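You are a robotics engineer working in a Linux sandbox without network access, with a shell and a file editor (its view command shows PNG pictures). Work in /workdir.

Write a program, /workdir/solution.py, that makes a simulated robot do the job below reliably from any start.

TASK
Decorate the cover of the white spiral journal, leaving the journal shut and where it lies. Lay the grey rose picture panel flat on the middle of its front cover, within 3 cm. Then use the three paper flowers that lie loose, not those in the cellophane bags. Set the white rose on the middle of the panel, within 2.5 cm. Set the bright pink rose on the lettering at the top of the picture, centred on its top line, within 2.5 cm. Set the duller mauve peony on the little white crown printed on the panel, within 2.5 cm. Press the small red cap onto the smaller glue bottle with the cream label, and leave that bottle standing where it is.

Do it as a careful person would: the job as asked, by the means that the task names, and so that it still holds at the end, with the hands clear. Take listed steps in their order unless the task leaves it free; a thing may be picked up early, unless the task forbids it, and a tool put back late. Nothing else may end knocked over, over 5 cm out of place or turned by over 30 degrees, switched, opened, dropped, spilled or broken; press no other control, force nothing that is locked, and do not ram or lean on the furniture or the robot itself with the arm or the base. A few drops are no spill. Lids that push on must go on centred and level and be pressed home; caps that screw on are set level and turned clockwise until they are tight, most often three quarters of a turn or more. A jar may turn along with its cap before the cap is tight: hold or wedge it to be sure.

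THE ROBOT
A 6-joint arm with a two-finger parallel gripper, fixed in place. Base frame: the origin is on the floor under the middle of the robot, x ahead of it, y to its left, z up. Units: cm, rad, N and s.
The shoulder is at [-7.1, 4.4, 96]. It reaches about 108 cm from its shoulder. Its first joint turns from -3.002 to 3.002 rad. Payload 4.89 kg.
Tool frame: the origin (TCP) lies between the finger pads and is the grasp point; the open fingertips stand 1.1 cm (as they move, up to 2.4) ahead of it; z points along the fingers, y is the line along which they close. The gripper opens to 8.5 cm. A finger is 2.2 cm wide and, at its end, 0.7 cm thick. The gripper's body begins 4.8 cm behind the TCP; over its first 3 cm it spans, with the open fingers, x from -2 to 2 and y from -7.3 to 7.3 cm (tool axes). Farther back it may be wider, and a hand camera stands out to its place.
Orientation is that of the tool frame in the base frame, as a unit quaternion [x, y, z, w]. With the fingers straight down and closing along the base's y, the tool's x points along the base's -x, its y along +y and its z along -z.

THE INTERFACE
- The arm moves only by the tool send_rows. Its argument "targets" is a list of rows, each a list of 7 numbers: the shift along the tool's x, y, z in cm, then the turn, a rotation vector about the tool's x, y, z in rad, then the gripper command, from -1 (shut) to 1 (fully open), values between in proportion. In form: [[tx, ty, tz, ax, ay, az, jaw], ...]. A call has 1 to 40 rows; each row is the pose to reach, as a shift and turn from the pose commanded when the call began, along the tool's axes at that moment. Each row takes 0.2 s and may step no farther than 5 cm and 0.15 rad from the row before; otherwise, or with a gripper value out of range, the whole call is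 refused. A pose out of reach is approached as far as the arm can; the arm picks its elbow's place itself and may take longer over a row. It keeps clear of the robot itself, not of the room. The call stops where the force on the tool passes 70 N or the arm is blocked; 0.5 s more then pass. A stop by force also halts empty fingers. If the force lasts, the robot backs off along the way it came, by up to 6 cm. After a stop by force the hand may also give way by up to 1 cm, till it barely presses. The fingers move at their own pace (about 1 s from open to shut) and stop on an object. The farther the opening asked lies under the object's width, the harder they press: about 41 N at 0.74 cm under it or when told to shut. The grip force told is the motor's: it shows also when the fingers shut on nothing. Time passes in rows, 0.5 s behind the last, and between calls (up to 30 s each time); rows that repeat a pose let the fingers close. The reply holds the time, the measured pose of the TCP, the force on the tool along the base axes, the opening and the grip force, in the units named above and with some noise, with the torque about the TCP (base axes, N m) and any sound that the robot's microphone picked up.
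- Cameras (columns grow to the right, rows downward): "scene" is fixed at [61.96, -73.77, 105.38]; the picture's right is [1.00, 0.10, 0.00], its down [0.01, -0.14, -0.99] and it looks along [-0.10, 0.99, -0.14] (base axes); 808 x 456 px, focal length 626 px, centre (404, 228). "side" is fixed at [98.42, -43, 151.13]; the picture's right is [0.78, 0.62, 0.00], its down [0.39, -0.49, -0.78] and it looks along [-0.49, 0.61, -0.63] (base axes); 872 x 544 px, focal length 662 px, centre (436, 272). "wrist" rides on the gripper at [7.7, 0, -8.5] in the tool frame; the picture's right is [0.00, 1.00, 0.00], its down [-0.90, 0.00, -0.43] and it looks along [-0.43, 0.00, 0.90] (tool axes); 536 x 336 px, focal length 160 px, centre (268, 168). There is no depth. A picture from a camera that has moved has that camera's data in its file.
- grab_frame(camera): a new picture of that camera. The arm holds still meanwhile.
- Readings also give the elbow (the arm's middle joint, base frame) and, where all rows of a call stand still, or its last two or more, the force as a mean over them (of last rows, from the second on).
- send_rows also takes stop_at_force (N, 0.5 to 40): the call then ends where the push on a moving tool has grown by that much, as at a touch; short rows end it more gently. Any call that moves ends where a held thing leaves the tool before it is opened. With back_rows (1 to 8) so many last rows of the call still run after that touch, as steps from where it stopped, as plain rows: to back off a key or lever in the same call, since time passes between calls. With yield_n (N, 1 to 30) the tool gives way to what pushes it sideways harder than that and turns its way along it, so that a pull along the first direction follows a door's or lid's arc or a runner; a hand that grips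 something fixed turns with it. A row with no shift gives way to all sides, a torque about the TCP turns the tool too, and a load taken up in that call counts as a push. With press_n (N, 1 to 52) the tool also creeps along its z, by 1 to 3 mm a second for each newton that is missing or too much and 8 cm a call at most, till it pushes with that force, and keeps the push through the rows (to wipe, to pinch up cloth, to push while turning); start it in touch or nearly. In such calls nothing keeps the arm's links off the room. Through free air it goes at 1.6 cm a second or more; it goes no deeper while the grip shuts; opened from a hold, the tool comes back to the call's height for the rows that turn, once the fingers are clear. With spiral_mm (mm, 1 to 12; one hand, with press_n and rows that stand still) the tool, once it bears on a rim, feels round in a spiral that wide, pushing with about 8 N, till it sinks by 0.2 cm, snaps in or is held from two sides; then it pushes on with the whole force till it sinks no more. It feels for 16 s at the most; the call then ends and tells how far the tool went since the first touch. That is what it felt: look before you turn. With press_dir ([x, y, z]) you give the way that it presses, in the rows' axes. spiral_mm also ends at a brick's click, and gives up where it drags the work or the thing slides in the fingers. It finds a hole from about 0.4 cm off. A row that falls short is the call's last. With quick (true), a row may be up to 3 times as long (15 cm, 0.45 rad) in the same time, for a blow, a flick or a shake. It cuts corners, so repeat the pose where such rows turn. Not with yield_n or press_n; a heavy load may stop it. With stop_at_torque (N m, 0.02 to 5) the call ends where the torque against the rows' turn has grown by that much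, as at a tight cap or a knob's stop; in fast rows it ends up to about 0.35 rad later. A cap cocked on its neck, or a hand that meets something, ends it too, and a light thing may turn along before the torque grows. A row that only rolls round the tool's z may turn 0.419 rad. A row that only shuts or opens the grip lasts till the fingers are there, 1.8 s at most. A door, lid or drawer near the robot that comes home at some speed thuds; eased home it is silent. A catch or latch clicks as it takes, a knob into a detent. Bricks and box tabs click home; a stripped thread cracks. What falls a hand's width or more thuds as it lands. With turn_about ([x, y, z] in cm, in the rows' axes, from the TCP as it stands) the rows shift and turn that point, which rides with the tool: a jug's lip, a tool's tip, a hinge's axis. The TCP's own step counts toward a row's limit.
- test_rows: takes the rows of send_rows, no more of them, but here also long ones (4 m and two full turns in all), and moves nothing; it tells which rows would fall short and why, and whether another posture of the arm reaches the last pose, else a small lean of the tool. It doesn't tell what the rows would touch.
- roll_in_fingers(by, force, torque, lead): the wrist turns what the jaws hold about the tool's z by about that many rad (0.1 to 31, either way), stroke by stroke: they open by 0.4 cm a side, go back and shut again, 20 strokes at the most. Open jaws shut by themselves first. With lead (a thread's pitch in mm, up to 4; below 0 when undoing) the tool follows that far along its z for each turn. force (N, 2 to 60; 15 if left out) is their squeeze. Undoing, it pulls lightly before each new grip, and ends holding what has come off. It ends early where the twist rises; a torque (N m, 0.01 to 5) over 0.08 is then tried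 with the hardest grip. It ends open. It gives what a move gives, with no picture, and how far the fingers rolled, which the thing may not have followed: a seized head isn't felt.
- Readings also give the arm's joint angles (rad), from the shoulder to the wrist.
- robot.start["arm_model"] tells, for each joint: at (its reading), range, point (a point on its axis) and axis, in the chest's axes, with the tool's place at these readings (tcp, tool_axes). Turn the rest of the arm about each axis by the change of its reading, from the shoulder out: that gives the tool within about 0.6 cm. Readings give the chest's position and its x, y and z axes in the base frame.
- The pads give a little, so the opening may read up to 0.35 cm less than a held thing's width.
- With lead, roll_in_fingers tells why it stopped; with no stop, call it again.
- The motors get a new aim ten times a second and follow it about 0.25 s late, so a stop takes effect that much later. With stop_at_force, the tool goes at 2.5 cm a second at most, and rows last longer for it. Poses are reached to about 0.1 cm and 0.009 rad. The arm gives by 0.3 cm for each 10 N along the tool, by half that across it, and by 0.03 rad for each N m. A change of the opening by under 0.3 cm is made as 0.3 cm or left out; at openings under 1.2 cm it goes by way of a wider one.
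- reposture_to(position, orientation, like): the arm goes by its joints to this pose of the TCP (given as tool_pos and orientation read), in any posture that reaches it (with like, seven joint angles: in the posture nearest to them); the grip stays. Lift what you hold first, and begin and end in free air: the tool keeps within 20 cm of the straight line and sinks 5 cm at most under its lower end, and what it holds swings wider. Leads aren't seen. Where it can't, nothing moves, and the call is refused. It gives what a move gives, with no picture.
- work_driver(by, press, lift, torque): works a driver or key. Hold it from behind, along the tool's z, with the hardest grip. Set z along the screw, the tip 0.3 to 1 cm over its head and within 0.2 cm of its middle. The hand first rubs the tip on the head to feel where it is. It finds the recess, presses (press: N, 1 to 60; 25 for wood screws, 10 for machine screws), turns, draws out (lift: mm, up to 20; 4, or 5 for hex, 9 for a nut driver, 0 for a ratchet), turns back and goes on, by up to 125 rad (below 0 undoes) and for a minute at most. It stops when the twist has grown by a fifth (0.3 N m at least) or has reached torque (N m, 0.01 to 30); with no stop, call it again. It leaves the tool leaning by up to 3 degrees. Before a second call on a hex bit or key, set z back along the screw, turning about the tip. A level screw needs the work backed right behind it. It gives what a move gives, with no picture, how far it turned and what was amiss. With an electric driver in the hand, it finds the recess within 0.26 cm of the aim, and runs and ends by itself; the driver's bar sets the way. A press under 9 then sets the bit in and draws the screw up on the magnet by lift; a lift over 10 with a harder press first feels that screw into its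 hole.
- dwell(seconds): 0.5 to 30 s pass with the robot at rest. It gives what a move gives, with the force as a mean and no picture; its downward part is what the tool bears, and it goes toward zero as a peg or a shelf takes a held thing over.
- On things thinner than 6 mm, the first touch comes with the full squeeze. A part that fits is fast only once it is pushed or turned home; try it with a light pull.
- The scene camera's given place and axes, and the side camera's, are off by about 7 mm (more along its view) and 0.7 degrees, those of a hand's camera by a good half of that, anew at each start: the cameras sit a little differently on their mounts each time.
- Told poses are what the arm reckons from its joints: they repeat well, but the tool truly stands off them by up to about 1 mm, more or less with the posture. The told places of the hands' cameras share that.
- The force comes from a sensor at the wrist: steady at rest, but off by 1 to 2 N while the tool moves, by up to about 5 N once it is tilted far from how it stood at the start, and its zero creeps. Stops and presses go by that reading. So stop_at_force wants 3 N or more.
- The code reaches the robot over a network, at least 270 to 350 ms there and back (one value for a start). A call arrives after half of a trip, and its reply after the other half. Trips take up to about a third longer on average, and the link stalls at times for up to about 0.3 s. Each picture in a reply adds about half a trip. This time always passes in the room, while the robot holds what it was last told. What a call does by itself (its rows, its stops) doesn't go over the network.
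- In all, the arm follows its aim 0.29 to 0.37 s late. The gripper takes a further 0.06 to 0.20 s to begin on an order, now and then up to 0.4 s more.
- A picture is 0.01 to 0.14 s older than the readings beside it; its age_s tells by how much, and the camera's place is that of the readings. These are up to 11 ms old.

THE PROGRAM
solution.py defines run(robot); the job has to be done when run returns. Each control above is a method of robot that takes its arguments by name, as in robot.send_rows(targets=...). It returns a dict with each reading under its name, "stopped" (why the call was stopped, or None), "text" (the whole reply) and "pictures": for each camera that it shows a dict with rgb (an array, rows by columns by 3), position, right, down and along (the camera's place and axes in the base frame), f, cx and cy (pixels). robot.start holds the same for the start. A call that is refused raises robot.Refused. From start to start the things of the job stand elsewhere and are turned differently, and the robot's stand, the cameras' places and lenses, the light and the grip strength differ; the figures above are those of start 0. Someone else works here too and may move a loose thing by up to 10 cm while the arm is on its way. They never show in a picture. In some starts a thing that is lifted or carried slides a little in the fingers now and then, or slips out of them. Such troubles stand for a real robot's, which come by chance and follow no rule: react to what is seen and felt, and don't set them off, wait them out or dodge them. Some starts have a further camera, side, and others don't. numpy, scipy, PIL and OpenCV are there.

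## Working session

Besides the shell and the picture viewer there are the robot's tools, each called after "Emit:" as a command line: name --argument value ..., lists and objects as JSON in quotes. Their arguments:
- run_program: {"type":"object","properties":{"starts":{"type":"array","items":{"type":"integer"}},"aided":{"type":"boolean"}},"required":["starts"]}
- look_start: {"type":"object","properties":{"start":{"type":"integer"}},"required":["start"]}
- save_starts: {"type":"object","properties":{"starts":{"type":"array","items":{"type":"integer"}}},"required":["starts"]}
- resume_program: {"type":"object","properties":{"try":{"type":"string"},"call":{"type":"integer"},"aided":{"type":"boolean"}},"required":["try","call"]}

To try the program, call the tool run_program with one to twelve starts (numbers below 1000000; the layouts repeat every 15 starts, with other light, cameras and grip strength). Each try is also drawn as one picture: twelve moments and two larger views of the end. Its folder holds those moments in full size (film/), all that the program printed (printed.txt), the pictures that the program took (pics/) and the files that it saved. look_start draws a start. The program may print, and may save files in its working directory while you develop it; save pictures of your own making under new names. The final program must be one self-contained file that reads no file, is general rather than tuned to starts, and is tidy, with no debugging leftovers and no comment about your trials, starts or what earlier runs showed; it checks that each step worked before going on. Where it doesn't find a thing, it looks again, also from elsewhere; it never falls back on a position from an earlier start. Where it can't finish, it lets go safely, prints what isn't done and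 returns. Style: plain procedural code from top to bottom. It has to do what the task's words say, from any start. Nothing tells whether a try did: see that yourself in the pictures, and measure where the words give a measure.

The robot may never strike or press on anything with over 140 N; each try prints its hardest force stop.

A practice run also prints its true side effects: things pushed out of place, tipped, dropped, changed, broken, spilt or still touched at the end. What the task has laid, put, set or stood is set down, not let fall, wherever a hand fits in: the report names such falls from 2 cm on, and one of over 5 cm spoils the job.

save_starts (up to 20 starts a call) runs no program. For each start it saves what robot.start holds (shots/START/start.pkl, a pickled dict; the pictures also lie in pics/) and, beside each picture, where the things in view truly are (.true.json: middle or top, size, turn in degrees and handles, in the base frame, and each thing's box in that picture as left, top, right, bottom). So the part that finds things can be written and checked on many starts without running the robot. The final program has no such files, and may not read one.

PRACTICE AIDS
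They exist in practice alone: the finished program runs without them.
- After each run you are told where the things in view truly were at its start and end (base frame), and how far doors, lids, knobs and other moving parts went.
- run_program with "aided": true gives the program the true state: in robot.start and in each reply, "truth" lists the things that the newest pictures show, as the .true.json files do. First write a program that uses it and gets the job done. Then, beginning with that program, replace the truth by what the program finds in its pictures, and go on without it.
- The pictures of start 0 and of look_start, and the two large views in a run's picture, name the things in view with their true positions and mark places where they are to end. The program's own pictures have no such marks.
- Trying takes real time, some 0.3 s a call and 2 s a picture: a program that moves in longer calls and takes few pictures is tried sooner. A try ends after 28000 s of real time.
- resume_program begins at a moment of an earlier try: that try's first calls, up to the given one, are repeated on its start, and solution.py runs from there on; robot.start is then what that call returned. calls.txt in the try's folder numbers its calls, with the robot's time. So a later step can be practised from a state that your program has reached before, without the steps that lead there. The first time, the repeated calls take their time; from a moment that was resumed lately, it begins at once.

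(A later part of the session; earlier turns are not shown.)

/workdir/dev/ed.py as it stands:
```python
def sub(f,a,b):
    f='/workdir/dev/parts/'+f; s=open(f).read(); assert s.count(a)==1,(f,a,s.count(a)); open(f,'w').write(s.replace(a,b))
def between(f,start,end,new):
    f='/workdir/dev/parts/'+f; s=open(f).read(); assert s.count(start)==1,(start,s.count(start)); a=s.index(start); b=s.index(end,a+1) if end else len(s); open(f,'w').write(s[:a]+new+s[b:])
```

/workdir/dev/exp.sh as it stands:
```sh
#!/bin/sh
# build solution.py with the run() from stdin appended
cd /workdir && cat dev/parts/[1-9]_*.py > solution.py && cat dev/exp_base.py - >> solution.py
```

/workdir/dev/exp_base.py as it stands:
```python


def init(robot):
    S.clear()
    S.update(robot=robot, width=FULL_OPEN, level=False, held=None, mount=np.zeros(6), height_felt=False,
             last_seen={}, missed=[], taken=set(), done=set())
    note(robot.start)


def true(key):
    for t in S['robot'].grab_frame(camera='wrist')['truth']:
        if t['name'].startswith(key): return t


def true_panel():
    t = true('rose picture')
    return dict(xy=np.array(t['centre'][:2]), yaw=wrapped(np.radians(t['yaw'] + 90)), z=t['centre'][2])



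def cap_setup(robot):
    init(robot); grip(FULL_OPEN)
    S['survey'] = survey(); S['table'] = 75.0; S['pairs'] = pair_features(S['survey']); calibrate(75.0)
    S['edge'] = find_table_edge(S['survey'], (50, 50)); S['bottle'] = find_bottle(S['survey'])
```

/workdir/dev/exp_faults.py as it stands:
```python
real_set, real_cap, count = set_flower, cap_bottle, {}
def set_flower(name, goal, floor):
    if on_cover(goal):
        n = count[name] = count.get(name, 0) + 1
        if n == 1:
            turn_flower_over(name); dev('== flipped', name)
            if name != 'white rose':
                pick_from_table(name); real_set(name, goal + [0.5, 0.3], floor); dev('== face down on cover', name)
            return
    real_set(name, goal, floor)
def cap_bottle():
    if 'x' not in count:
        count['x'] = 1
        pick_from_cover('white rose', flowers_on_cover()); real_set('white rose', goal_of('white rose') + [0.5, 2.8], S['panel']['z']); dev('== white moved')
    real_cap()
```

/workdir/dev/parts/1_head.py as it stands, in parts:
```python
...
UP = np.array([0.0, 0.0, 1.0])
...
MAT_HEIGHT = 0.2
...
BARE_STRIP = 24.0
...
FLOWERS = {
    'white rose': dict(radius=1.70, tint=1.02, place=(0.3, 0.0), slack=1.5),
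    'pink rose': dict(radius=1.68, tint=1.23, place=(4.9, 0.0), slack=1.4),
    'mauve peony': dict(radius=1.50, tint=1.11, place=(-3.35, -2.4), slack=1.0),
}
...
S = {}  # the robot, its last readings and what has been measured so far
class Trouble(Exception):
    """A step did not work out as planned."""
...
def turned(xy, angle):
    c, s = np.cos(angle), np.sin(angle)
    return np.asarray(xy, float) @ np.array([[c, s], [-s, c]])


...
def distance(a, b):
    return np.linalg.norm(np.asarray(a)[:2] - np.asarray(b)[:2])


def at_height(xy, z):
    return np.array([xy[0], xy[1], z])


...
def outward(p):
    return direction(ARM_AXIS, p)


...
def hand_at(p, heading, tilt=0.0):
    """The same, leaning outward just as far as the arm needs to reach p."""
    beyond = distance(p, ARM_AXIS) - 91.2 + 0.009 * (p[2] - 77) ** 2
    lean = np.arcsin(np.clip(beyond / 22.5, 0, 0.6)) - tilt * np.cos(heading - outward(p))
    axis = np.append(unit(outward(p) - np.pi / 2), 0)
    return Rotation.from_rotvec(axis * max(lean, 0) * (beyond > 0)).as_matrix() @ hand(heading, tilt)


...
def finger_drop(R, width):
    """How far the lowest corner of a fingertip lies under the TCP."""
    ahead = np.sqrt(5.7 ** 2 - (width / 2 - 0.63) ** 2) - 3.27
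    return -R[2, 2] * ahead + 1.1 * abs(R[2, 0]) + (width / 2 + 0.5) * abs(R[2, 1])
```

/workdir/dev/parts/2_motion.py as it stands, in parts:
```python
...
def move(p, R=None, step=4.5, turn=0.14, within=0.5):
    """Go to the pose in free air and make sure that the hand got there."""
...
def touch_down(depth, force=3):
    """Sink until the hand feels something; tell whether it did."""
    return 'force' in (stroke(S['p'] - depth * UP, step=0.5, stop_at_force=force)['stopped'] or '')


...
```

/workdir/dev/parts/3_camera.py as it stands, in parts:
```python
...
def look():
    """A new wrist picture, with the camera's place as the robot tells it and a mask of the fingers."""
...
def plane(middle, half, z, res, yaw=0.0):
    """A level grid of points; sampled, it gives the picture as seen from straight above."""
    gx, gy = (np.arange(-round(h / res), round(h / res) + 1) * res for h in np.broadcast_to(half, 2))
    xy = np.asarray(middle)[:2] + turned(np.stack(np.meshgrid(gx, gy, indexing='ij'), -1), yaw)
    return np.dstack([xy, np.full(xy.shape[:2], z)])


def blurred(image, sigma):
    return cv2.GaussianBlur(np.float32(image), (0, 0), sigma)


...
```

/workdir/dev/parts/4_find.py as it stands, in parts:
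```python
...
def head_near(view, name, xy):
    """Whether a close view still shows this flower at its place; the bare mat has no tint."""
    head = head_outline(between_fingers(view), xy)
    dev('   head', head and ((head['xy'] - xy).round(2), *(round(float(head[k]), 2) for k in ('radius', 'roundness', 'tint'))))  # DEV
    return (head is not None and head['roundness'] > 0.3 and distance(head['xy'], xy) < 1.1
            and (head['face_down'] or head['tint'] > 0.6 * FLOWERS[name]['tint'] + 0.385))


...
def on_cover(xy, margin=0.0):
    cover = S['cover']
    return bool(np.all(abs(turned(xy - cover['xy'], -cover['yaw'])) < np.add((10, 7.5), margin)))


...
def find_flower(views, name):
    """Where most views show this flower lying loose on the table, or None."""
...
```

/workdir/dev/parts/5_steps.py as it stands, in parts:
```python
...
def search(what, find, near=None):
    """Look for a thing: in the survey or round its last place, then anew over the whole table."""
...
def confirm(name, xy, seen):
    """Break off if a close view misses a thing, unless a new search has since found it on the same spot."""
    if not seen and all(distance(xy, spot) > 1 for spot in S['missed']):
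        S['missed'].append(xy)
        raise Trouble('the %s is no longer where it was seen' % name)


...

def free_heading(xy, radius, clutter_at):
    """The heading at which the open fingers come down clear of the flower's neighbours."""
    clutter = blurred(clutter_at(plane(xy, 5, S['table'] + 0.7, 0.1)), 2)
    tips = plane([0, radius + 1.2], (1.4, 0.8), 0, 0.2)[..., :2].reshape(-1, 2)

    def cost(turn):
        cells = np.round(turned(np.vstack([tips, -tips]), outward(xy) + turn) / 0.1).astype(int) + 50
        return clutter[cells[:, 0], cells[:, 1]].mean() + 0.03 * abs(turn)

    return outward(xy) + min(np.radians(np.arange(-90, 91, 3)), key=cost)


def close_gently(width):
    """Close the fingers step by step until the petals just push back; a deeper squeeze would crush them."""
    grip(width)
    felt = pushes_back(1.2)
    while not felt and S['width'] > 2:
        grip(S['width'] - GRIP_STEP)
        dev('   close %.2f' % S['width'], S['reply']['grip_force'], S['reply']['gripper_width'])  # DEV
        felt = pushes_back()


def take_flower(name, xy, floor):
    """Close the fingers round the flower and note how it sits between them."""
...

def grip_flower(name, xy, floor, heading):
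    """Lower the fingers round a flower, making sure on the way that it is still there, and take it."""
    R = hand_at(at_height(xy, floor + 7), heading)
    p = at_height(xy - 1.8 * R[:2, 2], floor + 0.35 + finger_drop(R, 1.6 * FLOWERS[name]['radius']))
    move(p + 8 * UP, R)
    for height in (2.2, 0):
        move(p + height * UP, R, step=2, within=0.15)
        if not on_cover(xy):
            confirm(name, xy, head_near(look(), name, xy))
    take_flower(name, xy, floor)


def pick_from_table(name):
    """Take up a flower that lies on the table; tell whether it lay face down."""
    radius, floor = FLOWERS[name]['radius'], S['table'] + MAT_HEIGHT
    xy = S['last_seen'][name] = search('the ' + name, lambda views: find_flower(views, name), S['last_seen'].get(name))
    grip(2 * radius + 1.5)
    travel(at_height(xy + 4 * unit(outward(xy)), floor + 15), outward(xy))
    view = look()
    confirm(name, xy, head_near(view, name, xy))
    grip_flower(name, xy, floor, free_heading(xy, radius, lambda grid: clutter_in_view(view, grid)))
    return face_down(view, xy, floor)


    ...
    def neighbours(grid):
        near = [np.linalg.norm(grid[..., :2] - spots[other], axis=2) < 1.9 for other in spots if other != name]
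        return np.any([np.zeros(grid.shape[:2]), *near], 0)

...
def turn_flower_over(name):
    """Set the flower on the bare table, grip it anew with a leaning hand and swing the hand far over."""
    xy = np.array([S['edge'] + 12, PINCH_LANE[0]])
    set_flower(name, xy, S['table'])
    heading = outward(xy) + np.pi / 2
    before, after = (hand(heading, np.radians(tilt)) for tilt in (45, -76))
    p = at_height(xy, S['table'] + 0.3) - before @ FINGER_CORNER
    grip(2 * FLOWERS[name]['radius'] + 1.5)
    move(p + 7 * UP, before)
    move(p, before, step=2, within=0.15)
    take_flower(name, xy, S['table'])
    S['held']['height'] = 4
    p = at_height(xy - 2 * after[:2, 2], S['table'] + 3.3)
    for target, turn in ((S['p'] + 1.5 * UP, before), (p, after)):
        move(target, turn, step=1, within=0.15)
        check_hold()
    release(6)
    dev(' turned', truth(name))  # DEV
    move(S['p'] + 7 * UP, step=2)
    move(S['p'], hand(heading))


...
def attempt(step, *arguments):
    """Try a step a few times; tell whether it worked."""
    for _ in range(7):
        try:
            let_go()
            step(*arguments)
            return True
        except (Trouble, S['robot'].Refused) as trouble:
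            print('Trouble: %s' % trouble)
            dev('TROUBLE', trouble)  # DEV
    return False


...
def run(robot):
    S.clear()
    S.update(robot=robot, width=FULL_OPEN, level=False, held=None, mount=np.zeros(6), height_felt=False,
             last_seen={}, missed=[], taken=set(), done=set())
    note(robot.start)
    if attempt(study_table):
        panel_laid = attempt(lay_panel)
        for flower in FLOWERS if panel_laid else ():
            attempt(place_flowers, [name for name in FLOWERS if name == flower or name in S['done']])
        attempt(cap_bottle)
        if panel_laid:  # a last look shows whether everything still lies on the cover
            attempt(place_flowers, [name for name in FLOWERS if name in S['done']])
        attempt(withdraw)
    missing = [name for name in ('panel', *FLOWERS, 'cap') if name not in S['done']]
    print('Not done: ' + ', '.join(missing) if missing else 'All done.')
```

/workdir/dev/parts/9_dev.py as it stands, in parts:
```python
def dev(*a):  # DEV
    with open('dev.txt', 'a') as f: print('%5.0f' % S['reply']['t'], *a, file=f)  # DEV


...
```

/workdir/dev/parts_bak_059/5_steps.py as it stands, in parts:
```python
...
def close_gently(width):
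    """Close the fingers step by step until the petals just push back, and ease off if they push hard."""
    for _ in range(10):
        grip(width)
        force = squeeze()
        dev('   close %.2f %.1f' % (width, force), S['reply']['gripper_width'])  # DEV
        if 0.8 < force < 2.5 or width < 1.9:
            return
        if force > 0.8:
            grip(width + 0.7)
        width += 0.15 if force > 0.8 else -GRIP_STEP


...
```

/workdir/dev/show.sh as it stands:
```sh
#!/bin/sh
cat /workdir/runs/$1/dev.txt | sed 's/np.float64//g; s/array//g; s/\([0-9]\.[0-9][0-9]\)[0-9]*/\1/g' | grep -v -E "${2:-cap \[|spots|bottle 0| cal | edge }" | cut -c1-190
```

```bash
cd /workdir/dev; sh show.sh 074_start7 'cal |edge|bottle|cover|change|panel|head|cap' | awk '$1>700 && $1<830' | grep -E 'close|grasp|hold' | cut -c1-150; echo; sh show.sh 074_start3 'close|cal |edge|bottle|cover|change|panel|head|cap|tighten|of [0-9]|goals' | grep -B2 -E 'LOST' | grep -v '^--' | cut -c1-130 | head -60
```

```text
  716  grasp pink rose [38.66 52.94 77.97] [0.0, 0.6, 0.5] TRUE [38.7, 53.2, 75.8] yaw -53.0 tilt 0 foot 75.0
  729    close 2.86 1.1 2.92
  732    hold pink rose [38.7  52.93 77.92] 2.88 1.2 TRUE [38.9, 53.1, 75.8] yaw -53.0 tilt 1 foot 75.0
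  808  grasp pink rose [38.83 52.92 77.95] [-0.1, 0.8, -0.3] TRUE [38.9, 53.1, 75.8] yaw -53.0 tilt 0 foot 75.0
  820    close 2.86 1.0 2.88
  823    hold pink rose [38.82 52.9  77.99] 2.88 0.6 TRUE [39.0, 53.0, 75.8] yaw -54.0 tilt 1 foot 75.0

  779  grasp pink rose [34.46 44.72 78.  ] [0.8, -0.4, 0.7] TRUE [34.4, 44.9, 75.8] yaw -30.0 tilt 0 foot 75.0
  796    hold pink rose [34.46 44.7  78.05] 2.88 0.5 TRUE [34.6, 44.9, 75.8] yaw -30.0 tilt 2 foot 74.9
  816    LOST pink rose [34.46 44.69 82.3 ] 2.55 0.0 TRUE [34.6, 44.9, 75.8] yaw -30.0 tilt 0 foot 75.0
  869  grasp pink rose [34.6  44.68 77.95] [0.2, 0.5, 0.3] TRUE [34.6, 44.9, 75.8] yaw -30.0 tilt 0 foot 75.0
  888    hold pink rose [34.59 44.66 77.97] 2.91 0.6 TRUE [34.7, 44.8, 75.8] yaw -29.0 tilt 1 foot 75.0
  908    LOST pink rose [34.55 44.63 82.28] 2.61 0.1 TRUE [34.7, 44.8, 75.8] yaw -29.0 tilt 0 foot 75.0
  963  grasp pink rose [34.69 44.58 77.96] [0.7, 0.1, -0.1] TRUE [34.7, 44.8, 75.8] yaw -29.0 tilt 0 foot 75.0
  980    hold pink rose [34.68 44.54 77.99] 2.85 0.7 TRUE [34.8, 44.7, 75.8] yaw -29.0 tilt 1 foot 75.0
 1000    LOST pink rose [34.61 44.6  82.28] 2.52 0.0 TRUE [34.8, 44.7, 75.8] yaw -29.0 tilt 0 foot 75.0
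 1052  grasp pink rose [34.8  44.5  78.02] [1.0, 1.0, 1.1] TRUE [34.8, 44.7, 75.8] yaw -29.0 tilt 0 foot 75.0
 1070    hold pink rose [34.8  44.5  78.04] 2.91 0.6 TRUE [34.9, 44.7, 75.8] yaw -28.0 tilt 0 foot 75.0
 1090    LOST pink rose [34.79 44.49 82.28] 2.52 0.0 TRUE [34.9, 44.7, 75.8] yaw -27.0 tilt 0 foot 75.0
 1141  grasp pink rose [34.79 44.41 77.94] [1.0, 0.3, 0.7] TRUE [34.9, 44.7, 75.8] yaw -27.0 tilt 0 foot 75.0
 1159    hold pink rose [34.79 44.4  77.96] 2.88 0.6 TRUE [34.9, 44.7, 75.8] yaw -27.0 tilt 2 foot 74.9
 1179    LOST pink rose [34.84 44.42 82.24] 2.55 0.1 TRUE [34.9, 44.7, 75.8] yaw -27.0 tilt 0 foot 75.0
 1233  grasp pink rose [34.9  44.5  77.99] [0.2, 1.3, 0.4] TRUE [34.9, 44.7, 75.8] yaw -27.0 tilt 0 foot 75.0
 1249    hold pink rose [34.91 44.48 78.04] 2.91 0.4 TRUE [35.0, 44.6, 75.8] yaw -26.0 tilt 0 foot 75.0
 1269    LOST pink rose [34.88 44.45 82.28] 2.61 0.1 TRUE [35.0, 44.6, 75.8] yaw -25.0 tilt 0 foot 75.0
 1412    hold mauve peony [38.81 52.34 78.17] 2.91 2.8 TRUE [37.2, 52.4, 75.2] yaw 177.0 tilt 165 foot 73.5
 1414 STOP [38.8  52.32 81.44] 2.85 0.0 stopped in row 3: the held thing left the tool; the commanded pose is now the measured one
 1432    LOST mauve peony [38.8  52.33 81.44] 2.52 0.0 TRUE [37.3, 52.4, 75.6] yaw 177.0 tilt 174 foot 74.4
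 1490    hold mauve peony [39.16 52.12 78.07] 2.88 2.2 TRUE [37.5, 52.2, 75.1] yaw 175.0 tilt 165 foot 73.4
 1492 STOP [39.12 52.11 81.53] 2.85 0.0 stopped in row 3: the held thing left the tool; the commanded pose is now the measured one
 1510    LOST mauve peony [39.12 52.11 81.52] 2.52 0.0 TRUE [37.5, 52.2, 75.6] yaw 175.0 tilt 174 foot 74.4
 1570    hold mauve peony [39.38 51.9  78.08] 2.85 1.8 TRUE [37.7, 52.0, 75.1] yaw 174.0 tilt 165 foot 73.4
 1572 STOP [39.37 51.87 81.5 ] 2.79 0.1 stopped in row 3: the held thing left the tool; the commanded pose is now the measured one
 1590    LOST mauve peony [39.37 51.87 81.5 ] 2.49 0.1 TRUE [37.6, 52.1, 75.6] yaw 174.0 tilt 174 foot 74.4
 1642  grasp mauve peony [39.46 51.74 78.04] [0.7, 0.3, 2.1] TRUE [37.6, 52.1, 75.3] yaw 173.0 tilt 163 foot 73.5
 1653    hold mauve peony [39.48 51.74 78.18] 2.85 0.9 TRUE [37.7, 51.9, 75.2] yaw 173.0 tilt 165 foot 73.5
 1674    LOST mauve peony [39.52 51.73 82.34] 2.49 0.0 TRUE [37.8, 51.9, 75.6] yaw 173.0 tilt 174 foot 74.4
 1732    hold mauve peony [39.7  51.44 78.19] 2.88 2.7 TRUE [38.1, 51.6, 75.2] yaw 173.0 tilt 165 foot 73.5
 1734 STOP [39.69 51.42 81.4 ] 2.79 0.1 stopped in row 3: the held thing left the tool; the commanded pose is now the measured one
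 1752    LOST mauve peony [39.7  51.43 81.4 ] 2.49 0.1 TRUE [38.1, 51.6, 75.6] yaw 173.0 tilt 174 foot 74.4
 1810    hold mauve peony [40.04 51.18 78.14] 2.91 1.9 TRUE [38.4, 51.3, 75.2] yaw 172.0 tilt 165 foot 73.5
 1812 STOP [40.06 51.17 81.38] 2.85 0.0 stopped in row 3: the held thing left the tool; the commanded pose is now the measured one
 1830    LOST mauve peony [40.06 51.17 81.38] 2.55 0.1 TRUE [38.4, 51.2, 75.6] yaw 172.0 tilt 174 foot 74.4
 1887    hold mauve peony [40.27 50.89 78.15] 2.91 3.6 TRUE [38.6, 51.0, 75.2] yaw 171.0 tilt 165 foot 73.5
 1889 STOP [40.23 50.83 81.45] 2.85 0.1 stopped in row 3: the held thing left the tool; the commanded pose is now the measured one
 1907    LOST mauve peony [40.24 50.84 81.45] 2.52 0.0 TRUE [38.7, 51.0, 75.6] yaw 171.0 tilt 174 foot 74.4
 1967    hold white rose [96.07 26.17 79.97] 2.73 1.3 TRUE [96.5, 26.2, 78.0] yaw -138.0 tilt 4 foot 77.1
 1969 STOP [96.02 26.2  82.24] 3.0 0.0 stopped in row 2: the held thing left the tool; the commanded pose is now the measured one
 1986    LOST white rose [96.02 26.2  82.24] 2.61 0.1 TRUE [96.5, 26.1, 78.0] yaw -139.0 tilt 0 foot 77.2
```

```bash
cd /workdir/dev; python3 - <<'E'
from ed import *
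between('5_steps.py','def free_heading(','def close_gently','''def grips_tried(xy):
    """The headings at which the fingers have closed on this spot before."""
    return [heading for spot, heading in S['grips'] if distance(spot, xy) < 1.5]


def free_heading(xy, radius, clutter_at):
    """A heading, not yet tried here, at which the open fingers come down clear of the flower's neighbours."""
    clutter = blurred(clutter_at(plane(xy, 5, S['table'] + 0.7, 0.1)), 2)
    tips = plane([0, radius + 1.2], (1.4, 0.8), 0, 0.2)[..., :2].reshape(-1, 2)

    def cost(heading):
        cells = np.round(turned(np.vstack([tips, -tips]), heading) / 0.1).astype(int) + 50
        repeats = sum(np.cos(heading - old) ** 8 for old in grips_tried(xy))
        return clutter[cells[:, 0], cells[:, 1]].mean() + 0.03 * abs(heading - outward(xy)) + 0.08 * repeats

    return min(outward(xy) + np.radians(np.arange(-90, 91, 3)), key=cost)


''')
between('5_steps.py','def grip_flower(','def pick_from_table','''def grip_flower(name, xy, floor, heading):
    """Lower the fingers round a flower, deeper if it has got away before, and take it if it is still there."""
    R = hand_at(at_height(xy, floor + 7), heading)
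    gap = 0.15 if grips_tried(xy) else 0.35
    p = at_height(xy - 1.8 * R[:2, 2], floor + gap + finger_drop(R, 1.6 * FLOWERS[name]['radius']))
    move(p + 8 * UP, R)
    for height in (2.2, 0):
        move(p + height * UP, R, step=2, within=0.15)
        if not on_cover(xy):
            confirm(name, xy, head_near(look(), name, xy))
    S['grips'].append((xy, heading))
    take_flower(name, xy, floor)


''')
sub('5_steps.py','''    radius, floor = FLOWERS[name]['radius'], S['table'] + MAT_HEIGHT
    xy = S['last_seen'][name] = search('the ' + name, lambda views: find_flower(views, name), S['last_seen'].get(name))
''','''    xy = S['last_seen'][name] = search('the ' + name, lambda views: find_flower(views, name), S['last_seen'].get(name))
    radius, floor = FLOWERS[name]['radius'], S['table'] + MAT_HEIGHT * (xy[0] > S['edge'] + BARE_STRIP)
''')
sub('5_steps.py','missed=[], taken','missed=[], grips=[], taken')
sub('1_head.py','place=(-3.35, -2.4), slack=1.0','place=(-3.45, -2.55), slack=0.75')
E
sed -i 's/missed=\[\], taken/missed=[], grips=[], taken/' exp_base.py; grep -h -E 'grasp' ../runs/07[1-4]*/dev.txt | grep -E 'yaw -90.0 tilt 0' | cut -c1-140 | head; cat t12.py | head -40
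```

```text
   58  grasp white rose [82.94 37.51 77.99] [0.3, -1.2, 0.1] TRUE [82.9, 37.5, 76.0] yaw -90.0 tilt 0 foot 75.2
  489  grasp pink rose [83.71 40.66 77.99] [-0.1, 0.0, 0.1] TRUE [83.7, 40.8, 76.0] yaw -90.0 tilt 0 foot 75.2
   57  grasp white rose [77.81 37.57 77.92] [-0.4, -0.3, 0.7] TRUE [77.9, 37.5, 76.0] yaw -90.0 tilt 0 foot 75.2
   98  grasp white rose [35.8  41.47 77.78] [2.4, -0.8, -0.8] TRUE [35.2, 41.9, 75.8] yaw -90.0 tilt 0 foot 75.0
   57  grasp mauve peony [72.98 39.55 78.05] [-0.4, -0.6, 0.6] TRUE [72.9, 37.6, 76.0] yaw -90.0 tilt 0 foot 75.2
  202  grasp white rose [82.85 42.44 77.99] [0.1, 0.5, 0.2] TRUE [82.9, 42.5, 76.0] yaw -90.0 tilt 0 foot 75.2
  486  grasp pink rose [83.68 45.71 77.96] [0.7, 0.3, 0.1] TRUE [83.7, 45.8, 76.0] yaw -90.0 tilt 0 foot 75.2
 1317  grasp mauve peony [68.68 45.85 77.96] [0.3, 0.4, -0.1] TRUE [68.7, 44.0, 76.0] yaw -90.0 tilt 0 foot 75.2
 1354  grasp mauve peony [40.92 51.49 77.72] [-0.1, -1.6, -1.4] TRUE [40.2, 50.1, 75.9] yaw -90.0 tilt 0 foot 75.0
  185  grasp white rose [82.77 37.61 77.96] [0.1, 0.1, 0.8] TRUE [82.9, 37.5, 76.0] yaw -90.0 tilt 0 foot 75.2
from ds import *
import pics
log=[]
s.dev=lambda *a: log.append(a)
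runs=[r for r in sorted(os.listdir('/workdir/runs')) if r[:3] in sys.argv[1:]]
for run in runs:
    T=setup(run); L=pics.listing(run); nums=numbers(run)
    pos={int(os.path.basename(f).split('_')[0]):p for f,p,a in L}
    ref=pos[nums[8]]
    if int(run[9:]) in range(2000,2010): continue
    cv=[n for n in nums[9:] if np.linalg.norm(pos[n]-ref)<4.5]
    out=[]; bare=None; k=0
    for n in cv:
        v=view(run,n); log.clear()
        p=s.find_panel([v],77.1,T['cover'],9,0.6,least=0.3); sc=float(log[-1][0].split()[1])
        if p is None: continue
        if bare is None or (sc>0.8 and k==0 and s.distance(p['xy'],P['xy'])>0.5):
            if sc>0.7: bare,P=v,p; out.append('bare %.2f'%sc)
            continue
        grid=s.plane(T['cover'],(9.7,7.2),77.8,0.1); (o,seen),(w,_)=s.sample(bare,grid),s.sample(v,grid); log.clear()
        sp=s.find_changes(grid,o,w,seen,4); k+=len(sp)
        last='%.2f/%.1f '%(sc,s.distance(p['xy'],P['xy']))+' '.join('(%.1f,%.1f)'%tuple(x-P['xy']) for x in sp)+' '+','.join(l[0].split()[1][1:] for l in log)
        out.append(last)
    if len(out)>1: print(run[9:],out[0],'|',out[1].split(' ',1)[1],'|',out[-1])
```

```bash
cd /workdir/dev; (cat exp_faults.py; echo "def truth(name): return ''") | sh exp.sh
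```

```text
(no output)
```

Emit:
run_program --starts '[3,7]' --aided true

```text
start 3: the program ran to its end; ended at 1669 s after 1028 calls; force stops 0; side effects: rose mauve broken; picture: runs/075_start3/film.png
truly, at the start (base frame, cm): rose picture panel middle [44.3, 57.8, 75.1], turned -90.0 degrees; front of the white journal top [96.0, 26.2, 77.0], turned -90.0 degrees; full-blown white paper rose middle [82.9, 42.5, 76.0], turned -90.0 degrees; full-blown pink paper rose middle [83.7, 45.8, 76.0], turned -90.0 degrees; back of the picture panel, along its top edge top [49.7, 57.8, 75.0], turned 90.0 degrees; paper peony middle [68.7, 44.0, 76.0], turned -90.0 degrees; lower right corner of the picture panel top [40.7, 55.0, 75.1], turned -90.0 degrees; paper glue bottle middle [33.7, 17.9, 80.6], turned -131.0 degrees; red nozzle cap middle [49.0, 0.0, 76.4], turned -90.0 degrees; ivory paper rosebud middle [70.6, 2.4, 75.7], turned -12.0 degrees; small pale pink paper rose middle [71.6, -0.1, 75.9], turned 89.0 degrees; small pale pink paper rose middle [72.8, 2.8, 75.9], turned -120.0 degrees; small pale pink paper rose middle [74.6, 3.8, 76.4], turned 119.0 degrees; pale pink paper rosebud middle [73.9, 0.8, 75.8], turned 155.0 degrees; small pale pink paper rose middle [75.0, -1.2, 75.9], turned 96.0 degrees; medium pale pink paper rose middle [76.0, 1.6, 76.0], turned -117.0 degrees
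truly, at the end (base frame, cm): rose picture panel middle [96.0, 26.5, 77.1], turned -90.0 degrees; front of the white journal top [96.0, 26.2, 77.0], turned -90.0 degrees; full-blown white paper rose middle [96.7, 26.0, 78.0], turned -119.0 degrees; full-blown pink paper rose middle [100.7, 26.9, 78.0], turned 27.0 degrees; back of the picture panel, along its top edge top [101.3, 26.5, 77.0], turned 90.0 degrees; paper peony middle [94.1, 25.3, 77.9], turned 36.0 degrees; lower right corner of the picture panel top [92.3, 23.7, 77.2], turned -90.0 degrees; paper glue bottle middle [33.7, 18.0, 80.6], turned -131.0 degrees; white journal cover middle [96.0, 27.0, 76.9], turned to -0.0 degrees (shut 0.0, open 180.0); first chipboard page of the white journal middle [96.0, 27.2, 76.7], turned to -0.0 degrees (shut 0.0, open 180.0); second chipboard page of the white journal middle [96.0, 27.2, 76.5], turned to -0.0 degrees (shut 0.0, open 180.0); third chipboard page of the white journal middle [96.0, 27.2, 76.3], turned to -0.0 degrees (shut 0.0, open 180.0); fourth chipboard page of the white journal middle [96.0, 27.2, 76.2], turned to -0.0 degrees (shut 0.0, open 180.0); fifth chipboard page of the white journal middle [96.0, 27.2, 76.0], turned to -0.0 degrees (shut 0.0, open 180.0); sixth chipboard page of the white journal middle [96.0, 27.2, 75.8], turned to -0.0 degrees (shut 0.0, open 180.0); seventh chipboard page of the white journal middle [96.0, 27.2, 75.7], turned to -0.0 degrees (shut 0.0, open 180.0)
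truly, parts that move: white journal cover turns from 0 (shut) to 180 (open) degrees: -0 at the start, -0 to -0 on the way, -0 at the end; first chipboard page of the white journal turns from 0 (shut) to 180 (open) degrees: -0 at the start, -0 to -0 on the way, -0 at the end; second chipboard page of the white journal turns from 0 (shut) to 180 (open) degrees: -0 at the start, -0 to -0 on the way, -0 at the end; third chipboard page of the white journal turns from 0 (shut) to 180 (open) degrees: -0 at the start, -0 to -0 on the way, -0 at the end; fourth chipboard page of the white journal turns from 0 (shut) to 180 (open) degrees: -0 at the start, -0 to -0 on the way, -0 at the end; fifth chipboard page of the white journal turns from 0 (shut) to 180 (open) degrees: -0 at the start, -0 to -0 on the way, -0 at the end; sixth chipboard page of the white journal turns from 0 (shut) to 180 (open) degrees: -0 at the start, -0 to -0 on the way, -0 at the end; seventh chipboard page of the white journal turns from 0 (shut) to 180 (open) degrees: -0 at the start, -0 to -0 on the way, -0 at the end
Trouble: the mauve peony is not in the fingers
Trouble: the mauve peony is not in the fingers
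Trouble: the mauve peony is not in the fingers
Trouble: the mauve peony is not in the fingers
Trouble: the mauve peony is not in the fingers
Trouble: the white rose is not in the fingers
All done.

start 7: the program ran to its end; ended at 1884 s after 1137 calls; force stops 0; side effects: rose mauve broken; picture: runs/075_start7/film.png
truly, at the start (base frame, cm): rose picture panel middle [40.1, 54.9, 75.1], turned -90.0 degrees; front of the white journal top [96.0, 21.2, 77.0], turned -90.0 degrees; full-blown white paper rose middle [82.9, 37.5, 76.0], turned -90.0 degrees; full-blown pink paper rose middle [83.7, 40.8, 76.0], turned -90.0 degrees; back of the picture panel, along its top edge top [45.5, 54.9, 75.0], turned 90.0 degrees; paper peony middle [92.4, 37.4, 76.0], turned -90.0 degrees; lower right corner of the picture panel top [36.5, 52.1, 75.1], turned -90.0 degrees; paper glue bottle middle [31.0, 13.0, 80.6], turned -178.0 degrees; card sheet middle [70.9, 21.1, 75.2], its own corners [[56.7, 31.8, 75.2], [57.2, 9.8, 75.2], [85.2, 10.4, 75.2], [84.6, 32.4, 75.2]], 100% lying open; white card offcut middle [57.5, 58.0, 75.0], its own corners [[57.2, 63.0, 75.0], [56.5, 53.0, 75.0], [57.9, 53.0, 75.0], [58.6, 62.9, 75.0]], 100% lying open
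truly, at the end (base frame, cm): rose picture panel middle [96.0, 21.5, 77.1], turned -90.0 degrees; front of the white journal top [96.0, 21.2, 77.0], turned -90.0 degrees; full-blown white paper rose middle [95.9, 21.8, 78.0], turned 174.0 degrees; full-blown pink paper rose middle [101.2, 21.3, 78.0], turned -91.0 degrees; back of the picture panel, along its top edge top [101.4, 21.5, 77.0], turned 90.0 degrees; paper peony middle [94.0, 18.0, 77.9], turned -41.0 degrees; lower right corner of the picture panel top [92.4, 18.7, 77.2], turned -90.0 degrees; paper glue bottle middle [31.0, 13.3, 80.6], turned -178.0 degrees; white journal cover middle [96.0, 22.0, 76.9], turned to -0.0 degrees (shut 0.0, open 180.0); first chipboard page of the white journal middle [96.0, 22.2, 76.7], turned to -0.0 degrees (shut 0.0, open 180.0); second chipboard page of the white journal middle [96.0, 22.2, 76.5], turned to -0.0 degrees (shut 0.0, open 180.0); third chipboard page of the white journal middle [96.0, 22.2, 76.3], turned to -0.0 degrees (shut 0.0, open 180.0); fourth chipboard page of the white journal middle [96.0, 22.2, 76.2], turned to -0.0 degrees (shut 0.0, open 180.0); fifth chipboard page of the white journal middle [96.0, 22.2, 76.0], turned to -0.0 degrees (shut 0.0, open 180.0); sixth chipboard page of the white journal middle [96.0, 22.2, 75.8], turned to -0.0 degrees (shut 0.0, open 180.0); seventh chipboard page of the white journal middle [96.0, 22.2, 75.7], turned to -0.0 degrees (shut 0.0, open 180.0)
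truly, parts that move: white journal cover turns from 0 (shut) to 180 (open) degrees: -0 at the start, -0 to -0 on the way, -0 at the end; first chipboard page of the white journal turns from 0 (shut) to 180 (open) degrees: -0 at the start, -0 to -0 on the way, -0 at the end; second chipboard page of the white journal turns from 0 (shut) to 180 (open) degrees: -0 at the start, -0 to -0 on the way, -0 at the end; third chipboard page of the white journal turns from 0 (shut) to 180 (open) degrees: -0 at the start, -0 to -0 on the way, -0 at the end; fourth chipboard page of the white journal turns from 0 (shut) to 180 (open) degrees: -0 at the start, -0 to -0 on the way, -0 at the end; fifth chipboard page of the white journal turns from 0 (shut) to 180 (open) degrees: -0 at the start, -0 to -0 on the way, -0 at the end; sixth chipboard page of the white journal turns from 0 (shut) to 180 (open) degrees: -0 at the start, -0 to -0 on the way, -0 at the end; seventh chipboard page of the white journal turns from 0 (shut) to 180 (open) degrees: -0 at the start, -0 to -0 on the way, -0 at the end
Trouble: the mauve peony is not in the fingers
Trouble: the mauve peony is not in the fingers
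Trouble: the mauve peony is not in the fingers
Trouble: the mauve peony is not in the fingers
Trouble: the mauve peony is not in the fingers
Trouble: the mauve peony is not in the fingers
All done.
```

```bash
cd /workdir/dev; for r in 075_start3 075_start7; do sh show.sh $r 'cal |edge|bottle|cover |change|panel|head|cap| of [0-9]' | grep -A200 'grasp mauve' | grep -E 'grasp|close|LOST|==|turned|STOP|tighten|goals' | cut -c1-110 | awk '{ if ($2=="close") printf " c%s/%s", $3,$4; else if ($2=="tighten") printf " T"; else if ($2=="goals") printf " goals"; else printf "\n%s", $0 }' | sed 's/stopped in row.*measured/left/; s/stopped in row.*the comm[a-z]*/left/' | head -40; echo; echo; done
```

```text
  782  grasp mauve peony [68.77 45.74 78.05] [0.8, 0.2, -0.5]  c2.50/2.0
  817  grasp mauve peony [40.99 51.48 77.79] [0.0, -1.8, -1.7]  c2.50/25.3
  846  turned 
  851 == flipped mauve peony
  872  grasp mauve peony [38.89 52.28 77.71] [-0.2, 1.4, 8.9] 
  878 STOP [38.87 52.17 81.6 ] 2.85 0.0 left pose is  T
  896    LOST mauve peony [38.86 52.17 81.6 ] 2.55 0.0  T goals
  950  grasp mauve peony [39.16 51.99 77.58] [0.3, 0.0, -0.4]  c2.50/0.5
  984  grasp mauve peony [40.97 51.55 77.79] [-0.8, -1.3, -1.4]  c2.50/0.2
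 1006 STOP [40.2  52.   79.02] 2.49 0.1 left pose is  T
 1024    LOST mauve peony [40.18 52.01 79.02] 2.19 0.1  T goals
 1080  grasp mauve peony [40.89 51.45 77.79] [1.3, -0.6, 2.9] 
 1086 STOP [40.83 51.45 81.7 ] 2.79 0.1 left pose is  T
 1104    LOST mauve peony [40.84 51.46 81.73] 2.49 0.1  T goals
 1158  grasp mauve peony [41.07 51.26 77.59] [0.3, 0.8, 1.2]  c2.50/1.3
 1196  grasp mauve peony [40.97 51.47 77.8 ] [0.0, -1.9, -0.1]  c2.50/0.6
 1215 STOP [40.04 52.03 78.96] 2.52 0.0 left pose is  T
 1233    LOST mauve peony [40.04 52.04 78.96] 2.19 0.1  T goals
 1291  grasp mauve peony [41.05 51.38 77.65] [2.9, 0.8, 6.5] 
 1297 STOP [40.89 51.25 81.06] 2.88 0.0 left pose is  T
 1315    LOST mauve peony [40.91 51.26 81.05] 2.49 0.1  T goals
 1369  grasp mauve peony [40.93 50.88 77.64] [0.5, 0.4, 0.1]  c2.50/0.4
 1408  grasp mauve peony [40.92 51.46 77.78] [-0.7, -1.7, -1.0]  c2.50/0.8
 1433  turned  goals
 1476  grasp mauve peony [39.8  52.31 77.57] [0.5, 1.7, -0.3]  c2.50/1.5 goals
 1536  grasp white rose [96.12 26.23 80.02] [-0.3, 0.7, 0.3]  c2.90/0.5 T
 1569    LOST white rose [96.13 26.22 82.25] 2.61 0.0  T goals


  780  grasp mauve peony [92.21 39.32 78.26] [-0.9, -0.2, 0.6]  c2.50/0.7
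  820  grasp mauve peony [40.69 51.42 77.76] [0.4, 1.1, -1.0]  c2.50/4.5
  849  turned 
  854 == flipped mauve peony
  876  grasp mauve peony [38.61 52.32 77.64] [-2.0, 0.0, 10.2] 
  882 STOP [38.64 52.31 80.49] 2.68 0.1 left pose is  T
  900    LOST mauve peony [38.64 52.31 80.5 ] 2.68 0.1  T goals
  954  grasp mauve peony [38.94 52.26 77.56] [-0.5, 0.1, 0.2]  c2.50/0.9
  990  grasp mauve peony [40.76 51.54 77.74] [0.5, -0.1, -1.2]  c2.50/0.0 T
 1029    LOST mauve peony [38.34 53.08 78.25] 2.16 0.0  T goals
 1087  grasp mauve peony [40.92 51.43 77.85] [0.6, 1.2, 2.0] 
 1094 STOP [40.89 51.43 81.4 ] 2.81 0.0 left pose is  T
 1112    LOST mauve peony [40.88 51.43 81.4 ] 2.48 0.0  T goals
 1166  grasp mauve peony [41.03 51.34 77.54] [0.1, 0.2, -0.2]  c2.50/1.1
 1199  grasp mauve peony [40.69 51.48 77.69] [0.4, 0.9, -0.8]  c2.50/13.0 T
 1242    LOST mauve peony [38.42 53.08 78.3 ] 2.16 0.0  T goals
 1301  grasp mauve peony [40.41 51.55 77.49] [-0.2, 0.3, -0.2]  c2.50/1.8
 1336  grasp mauve peony [40.79 51.55 77.76] [0.2, 1.2, -1.1]  c2.50/0.9 T
 1375    LOST mauve peony [38.35 53.11 78.29] 2.2 0.1  T goals
 1437  grasp mauve peony [40.89 51.54 77.54] [0.7, 0.8, -0.6]  c2.50/3.0
 1471  grasp mauve peony [40.75 51.51 77.73] [1.4, 1.4, -2.0]  c2.50/0.9
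 1491 STOP [39.75 52.13 78.86] 2.48 0.1 left pose is  T
 1510    LOST mauve peony [39.76 52.13 78.85] 2.16 0.0  T goals
 1566  grasp mauve peony [40.82 51.39 77.56] [0.6, 0.5, -0.3]  c2.50/1.4
 1602  grasp mauve peony [40.82 51.54 77.76] [0.6, 0.9, -1.2]  c2.50/3.1
 1627  turned  goals
 1670  grasp mauve peony [39.1  52.28 77.53] [-0.1, 0.3, -0.1]  c2.50/2.9 goals
 1729  grasp white rose [96.02 21.58 79.94] [0.7, 0.1, 0.0]  c2.90/1.8
 1754 == white moved goals
 1846  grasp white rose [96.56 24.8  80.04] [0.0, 0.4, -0.2]  c2.90/1.1 goals
```

```bash
cd /workdir/dev; sh show.sh 075_start3 xxx | awk '$1>=780 && $1<=850' | cut -c1-100; sh show.sh 075_start7 xxx | awk '$1>=1195 && $1<=1245' | cut -c1-100; echo; for r in ../runs/060* ../runs/073* ../runs/074* ../runs/072*; do grep -A3 'grasp mauve' $r/dev.txt | grep -E 'close|hold' | awk '{ if ($2=="close") printf " c%s/%s", $3,$4; else printf " h%s", $(NF>12? 9 : NF)}'; echo; done | cut -c1-300
```

```text
  780    head (([0.03, 0.11]), 1.47, 0.97, 1.12)
  782    head (([0.07, 0.12]), 1.57, 0.91, 1.13)
  782  grasp mauve peony [68.77 45.74 78.05] [0.8, 0.2, -0.5] 
  794    close 2.50 2.0 2.61
  796    hold mauve peony [68.75 45.75 78.06] 2.55 1.6 
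  799    hold mauve peony [68.75 45.73 82.31] 2.55 0.7 
  804    hold mauve peony [40.34 52.1  82.85] 2.55 0.4 
  807    hold mauve peony [40.13 51.89 78.26] 2.55 0.5 
  817  grasp mauve peony [40.99 51.48 77.79] [0.0, -1.8, -1.7] 
  828    close 2.50 25.3 2.16
  832    hold mauve peony [41.   51.48 77.75] 2.49 0.4 
  839    hold mauve peony [41.01 51.47 79.24] 2.49 0.5 
  844    hold mauve peony [38.57 53.11 78.35] 2.49 0.5 
  846  turned 
 1199  grasp mauve peony [40.69 51.48 77.69] [0.4, 0.9, -0.8] 
 1210    close 2.50 13.0 2.39
 1215    hold mauve peony [40.7  51.48 77.73] 2.56 0.5 
 1219    hold mauve peony [40.68 51.48 79.19] 2.56 0.4 
 1232    tighten
 1242    LOST mauve peony [38.42 53.08 78.3 ] 2.16 0.0 
 1242 TROUBLE the mauve peony is not in the fingers

 c2.85/0.2 c2.53/0.7 c2.21/4.9
 c2.85/0.1 c2.53/1.4 h1.4
 c2.85/0.1 c2.53/0.5 c2.21/1.1
 c2.85/0.1 c2.53/0.5 c2.21/2.4
 c2.85/0.2 c2.53/0.8 c2.21/2.8
 c2.85/0.1 c2.53/1.1 h0.9 c2.85/0.1 c2.53/0.9 h0.8
 c2.50/1.5 h1.0 h0.8
 c2.50/0.7 h0.7 h0.9
 c2.50/1.4 h1.0 h0.6 c2.50/30.0 h0.4 h1.0 h2.8 h2.2 h1.8 h0.9 h2.7 h1.9 h3.6
 c2.50/0.5 h0.4 h0.5 c2.50/0.0 h1.0 c2.50/1.7 h1.2 h1.3 c2.50/1.4 h0.7 h1.0 c2.50/0.4 h0.6 h0.4 c2.50/1.2 h2.56 h1.1 c2.50/2.8 h1.5 h1.2 c2.50/1.0 h2.52 h0.6 c2.50/1.4 h0.9 h0.4
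 c2.50/1.0 h0.4 h1.0 c2.50/1.2 h0.9 h1.1 c2.50/1.8 h0.6 h0.6 c2.50/1.7 h1.7 h2.5 c2.50/0.1 h0.5 h0.4 c2.50/2.8 h0.9 h1.1 c2.50/0.7 h0.4 h0.7 c2.50/0.6 h0.4 h0.7 c2.50/0.2 h0.7 h0.8 c2.50/2.4 h2.53 h2.53 c2.50/0.6 h0.9 h0.5
```

```bash
cd /workdir/dev; python3 - <<'E'
from ed import *
between('5_steps.py','def grip_flower(','def pick_from_table','''def confirm_flower(name, xy):
    if not on_cover(xy):
        confirm(name, xy, head_near(look(), name, xy))


def grip_flower(name, xy, floor, heading):
    """Lower the fingers round a flower, deeper if it has got away before, and take it if it is still there."""
    R = hand_at(at_height(xy, floor + 7), heading)
    gap = 0.15 if grips_tried(xy) else 0.35
    p = at_height(xy - 1.8 * R[:2, 2], floor + gap + finger_drop(R, 1.6 * FLOWERS[name]['radius']))
    move(p + 8 * UP, R)
    move(p + 2.2 * UP, R, step=2, within=0.15)
    confirm_flower(name, xy)
    S['grips'].append((xy, heading))
    if touch_down(S['p'][2] - p[2]) and S['p'][2] > p[2] + 0.25:
        dev(' blocked', S['p'], p)  # DEV
        move(p + 4 * UP, R, step=2)
        raise Trouble('a finger came down on the %s or beside it' % name)
    confirm_flower(name, xy)
    take_flower(name, xy, floor)


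''')
sub('5_steps.py','''    for _ in range(7):
        try:''','''    for _ in range(10):
        try:''')
E
cat > exp_faults2.py <<'E'
real_set, count = set_flower, {}
def set_flower(name, goal, floor):
    if on_cover(goal):
        n = count[name] = count.get(name, 0) + 1
        if n == 1 and name == 'mauve peony':
            turn_flower_over(name); dev('== flipped', name)
            return
    real_set(name, goal, floor)
def cap_bottle(): pass
def truth(name): return ''
E
sh exp.sh < exp_faults2.py
```

```text
(no output)
```

Emit:
run_program --starts '[3,7]' --aided true

```text
start 3: the program ran to its end; ended at 935 s after 567 calls; force stops 0; side effects: none; picture: runs/076_start3/film.png
truly, at the start (base frame, cm): rose picture panel middle [44.3, 57.8, 75.1], turned -90.0 degrees; front of the white journal top [96.0, 26.2, 77.0], turned -90.0 degrees; full-blown white paper rose middle [82.9, 42.5, 76.0], turned -90.0 degrees; full-blown pink paper rose middle [83.7, 45.8, 76.0], turned -90.0 degrees; back of the picture panel, along its top edge top [49.7, 57.8, 75.0], turned 90.0 degrees; paper peony middle [68.7, 44.0, 76.0], turned -90.0 degrees; lower right corner of the picture panel top [40.7, 55.0, 75.1], turned -90.0 degrees; paper glue bottle middle [33.7, 17.9, 80.6], turned -131.0 degrees; red nozzle cap middle [49.0, 0.0, 76.4], turned -90.0 degrees; ivory paper rosebud middle [70.6, 2.4, 75.7], turned -12.0 degrees; small pale pink paper rose middle [71.6, -0.1, 75.9], turned 89.0 degrees; small pale pink paper rose middle [72.8, 2.8, 75.9], turned -120.0 degrees; small pale pink paper rose middle [74.6, 3.8, 76.4], turned 119.0 degrees; pale pink paper rosebud middle [73.9, 0.8, 75.8], turned 155.0 degrees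; small pale pink paper rose middle [75.0, -1.2, 75.9], turned 96.0 degrees; medium pale pink paper rose middle [76.0, 1.6, 76.0], turned -117.0 degrees
truly, at the end (base frame, cm): rose picture panel middle [95.9, 26.5, 77.1], turned -90.0 degrees; front of the white journal top [96.0, 26.2, 77.0], turned -90.0 degrees; full-blown white paper rose middle [96.8, 26.3, 78.0], turned -146.0 degrees; full-blown pink paper rose middle [101.2, 26.5, 78.0], turned -179.0 degrees; back of the picture panel, along its top edge top [101.3, 26.5, 77.0], turned 90.0 degrees; paper peony middle [91.4, 25.5, 78.0], turned 120.0 degrees; lower right corner of the picture panel top [92.3, 23.7, 77.2], turned -90.0 degrees; paper glue bottle middle [33.7, 17.9, 80.6], turned -131.0 degrees; white journal cover middle [96.0, 27.0, 76.9], turned to -0.0 degrees (shut 0.0, open 180.0); first chipboard page of the white journal middle [96.0, 27.2, 76.7], turned to -0.0 degrees (shut 0.0, open 180.0); second chipboard page of the white journal middle [96.0, 27.2, 76.5], turned to -0.0 degrees (shut 0.0, open 180.0); third chipboard page of the white journal middle [96.0, 27.2, 76.3], turned to -0.0 degrees (shut 0.0, open 180.0); fourth chipboard page of the white journal middle [96.0, 27.2, 76.2], turned to -0.0 degrees (shut 0.0, open 180.0); fifth chipboard page of the white journal middle [96.0, 27.2, 76.0], turned to -0.0 degrees (shut 0.0, open 180.0); sixth chipboard page of the white journal middle [96.0, 27.2, 75.8], turned to -0.0 degrees (shut 0.0, open 180.0); seventh chipboard page of the white journal middle [96.0, 27.2, 75.7], turned to -0.0 degrees (shut 0.0, open 180.0)
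truly, parts that move: white journal cover turns from 0 (shut) to 180 (open) degrees: -0 at the start, -0 to -0 on the way, -0 at the end; first chipboard page of the white journal turns from 0 (shut) to 180 (open) degrees: -0 at the start, -0 to -0 on the way, -0 at the end; second chipboard page of the white journal turns from 0 (shut) to 180 (open) degrees: -0 at the start, -0 to -0 on the way, -0 at the end; third chipboard page of the white journal turns from 0 (shut) to 180 (open) degrees: -0 at the start, -0 to -0 on the way, -0 at the end; fourth chipboard page of the white journal turns from 0 (shut) to 180 (open) degrees: -0 at the start, -0 to -0 on the way, -0 at the end; fifth chipboard page of the white journal turns from 0 (shut) to 180 (open) degrees: -0 at the start, -0 to -0 on the way, -0 at the end; sixth chipboard page of the white journal turns from 0 (shut) to 180 (open) degrees: -0 at the start, -0 to -0 on the way, -0 at the end; seventh chipboard page of the white journal turns from 0 (shut) to 180 (open) degrees: -0 at the start, -0 to -0 on the way, -0 at the end
Trouble: a finger came down on the mauve peony or beside it
Trouble: the mauve peony is not in the fingers
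Trouble: a finger came down on the mauve peony or beside it
Trouble: the mauve peony is not in the fingers
Trouble: a finger came down on the mauve peony or beside it
Not done: cap

start 7: the program ran to its end; ended at 1364 s after 822 calls; force stops 0; side effects: rose mauve tipped; picture: runs/076_start7/film.png
truly, at the start (base frame, cm): rose picture panel middle [40.1, 54.9, 75.1], turned -90.0 degrees; front of the white journal top [96.0, 21.2, 77.0], turned -90.0 degrees; full-blown white paper rose middle [82.9, 37.5, 76.0], turned -90.0 degrees; full-blown pink paper rose middle [83.7, 40.8, 76.0], turned -90.0 degrees; back of the picture panel, along its top edge top [45.5, 54.9, 75.0], turned 90.0 degrees; paper peony middle [92.4, 37.4, 76.0], turned -90.0 degrees; lower right corner of the picture panel top [36.5, 52.1, 75.1], turned -90.0 degrees; paper glue bottle middle [31.0, 13.0, 80.6], turned -178.0 degrees; card sheet middle [70.9, 21.1, 75.2], its own corners [[56.7, 31.8, 75.2], [57.2, 9.8, 75.2], [85.2, 10.4, 75.2], [84.6, 32.4, 75.2]], 100% lying open; white card offcut middle [57.5, 58.0, 75.0], its own corners [[57.2, 63.0, 75.0], [56.5, 53.0, 75.0], [57.9, 53.0, 75.0], [58.6, 62.9, 75.0]], 100% lying open
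truly, at the end (base frame, cm): rose picture panel middle [95.9, 21.4, 77.1], turned -90.0 degrees; front of the white journal top [96.0, 21.2, 77.0], turned -90.0 degrees; full-blown white paper rose middle [96.3, 21.5, 78.0], turned -129.0 degrees; full-blown pink paper rose middle [101.0, 21.5, 78.0], turned -169.0 degrees; back of the picture panel, along its top edge top [101.3, 21.4, 77.0], turned 90.0 degrees; paper peony middle [38.8, 51.8, 75.6], turned -179.0 degrees; lower right corner of the picture panel top [92.3, 18.7, 77.2], turned -90.0 degrees; paper glue bottle middle [31.0, 13.0, 80.6], turned -178.0 degrees; white journal cover middle [96.0, 22.0, 76.9], turned to -0.0 degrees (shut 0.0, open 180.0); first chipboard page of the white journal middle [96.0, 22.2, 76.7], turned to -0.0 degrees (shut 0.0, open 180.0); second chipboard page of the white journal middle [96.0, 22.2, 76.5], turned to -0.0 degrees (shut 0.0, open 180.0); third chipboard page of the white journal middle [96.0, 22.2, 76.3], turned to -0.0 degrees (shut 0.0, open 180.0); fourth chipboard page of the white journal middle [96.0, 22.2, 76.2], turned to -0.0 degrees (shut 0.0, open 180.0); fifth chipboard page of the white journal middle [96.0, 22.2, 76.0], turned to -0.0 degrees (shut 0.0, open 180.0); sixth chipboard page of the white journal middle [96.0, 22.2, 75.8], turned to -0.0 degrees (shut 0.0, open 180.0); seventh chipboard page of the white journal middle [96.0, 22.2, 75.7], turned to -0.0 degrees (shut 0.0, open 180.0)
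truly, parts that move: white journal cover turns from 0 (shut) to 180 (open) degrees: -0 at the start, -0 to -0 on the way, -0 at the end; first chipboard page of the white journal turns from 0 (shut) to 180 (open) degrees: -0 at the start, -0 to -0 on the way, -0 at the end; second chipboard page of the white journal turns from 0 (shut) to 180 (open) degrees: -0 at the start, -0 to -0 on the way, -0 at the end; third chipboard page of the white journal turns from 0 (shut) to 180 (open) degrees: -0 at the start, -0 to -0 on the way, -0 at the end; fourth chipboard page of the white journal turns from 0 (shut) to 180 (open) degrees: -0 at the start, -0 to -0 on the way, -0 at the end; fifth chipboard page of the white journal turns from 0 (shut) to 180 (open) degrees: -0 at the start, -0 to -0 on the way, -0 at the end; sixth chipboard page of the white journal turns from 0 (shut) to 180 (open) degrees: -0 at the start, -0 to -0 on the way, -0 at the end; seventh chipboard page of the white journal turns from 0 (shut) to 180 (open) degrees: -0 at the start, -0 to -0 on the way, -0 at the end
Trouble: a finger came down on the mauve peony or beside it
Trouble: the mauve peony is not in the fingers
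Trouble: the mauve peony is not in the fingers
Trouble: a finger came down on the mauve peony or beside it
Trouble: the mauve peony is not in the fingers
Trouble: the mauve peony is not in the fingers
Trouble: a finger came down on the mauve peony or beside it
Trouble: the mauve peony is not in the fingers
Trouble: a finger came down on the mauve peony or beside it
Trouble: the mauve peony is not in the fingers
Not done: mauve peony, cap
```

```bash
cd /workdir/dev; python3 - <<'E'
from ed import *
sub('5_steps.py','''    heading = outward(xy) + np.pi / 2
    before, after''','''    S['swing'] *= -1  # a stem may be in the way on one side
    heading = outward(xy) + S['swing'] * np.pi / 2
    before, after''')
sub('5_steps.py','''height_felt=False,
             last_seen''','''height_felt=False,
             swing=-1, last_seen''')
E
sed -i 's/ last_seen={}/ swing=-1, last_seen={}/' exp_base.py; sh exp.sh < exp_faults2.py
```

```text
(no output)
```

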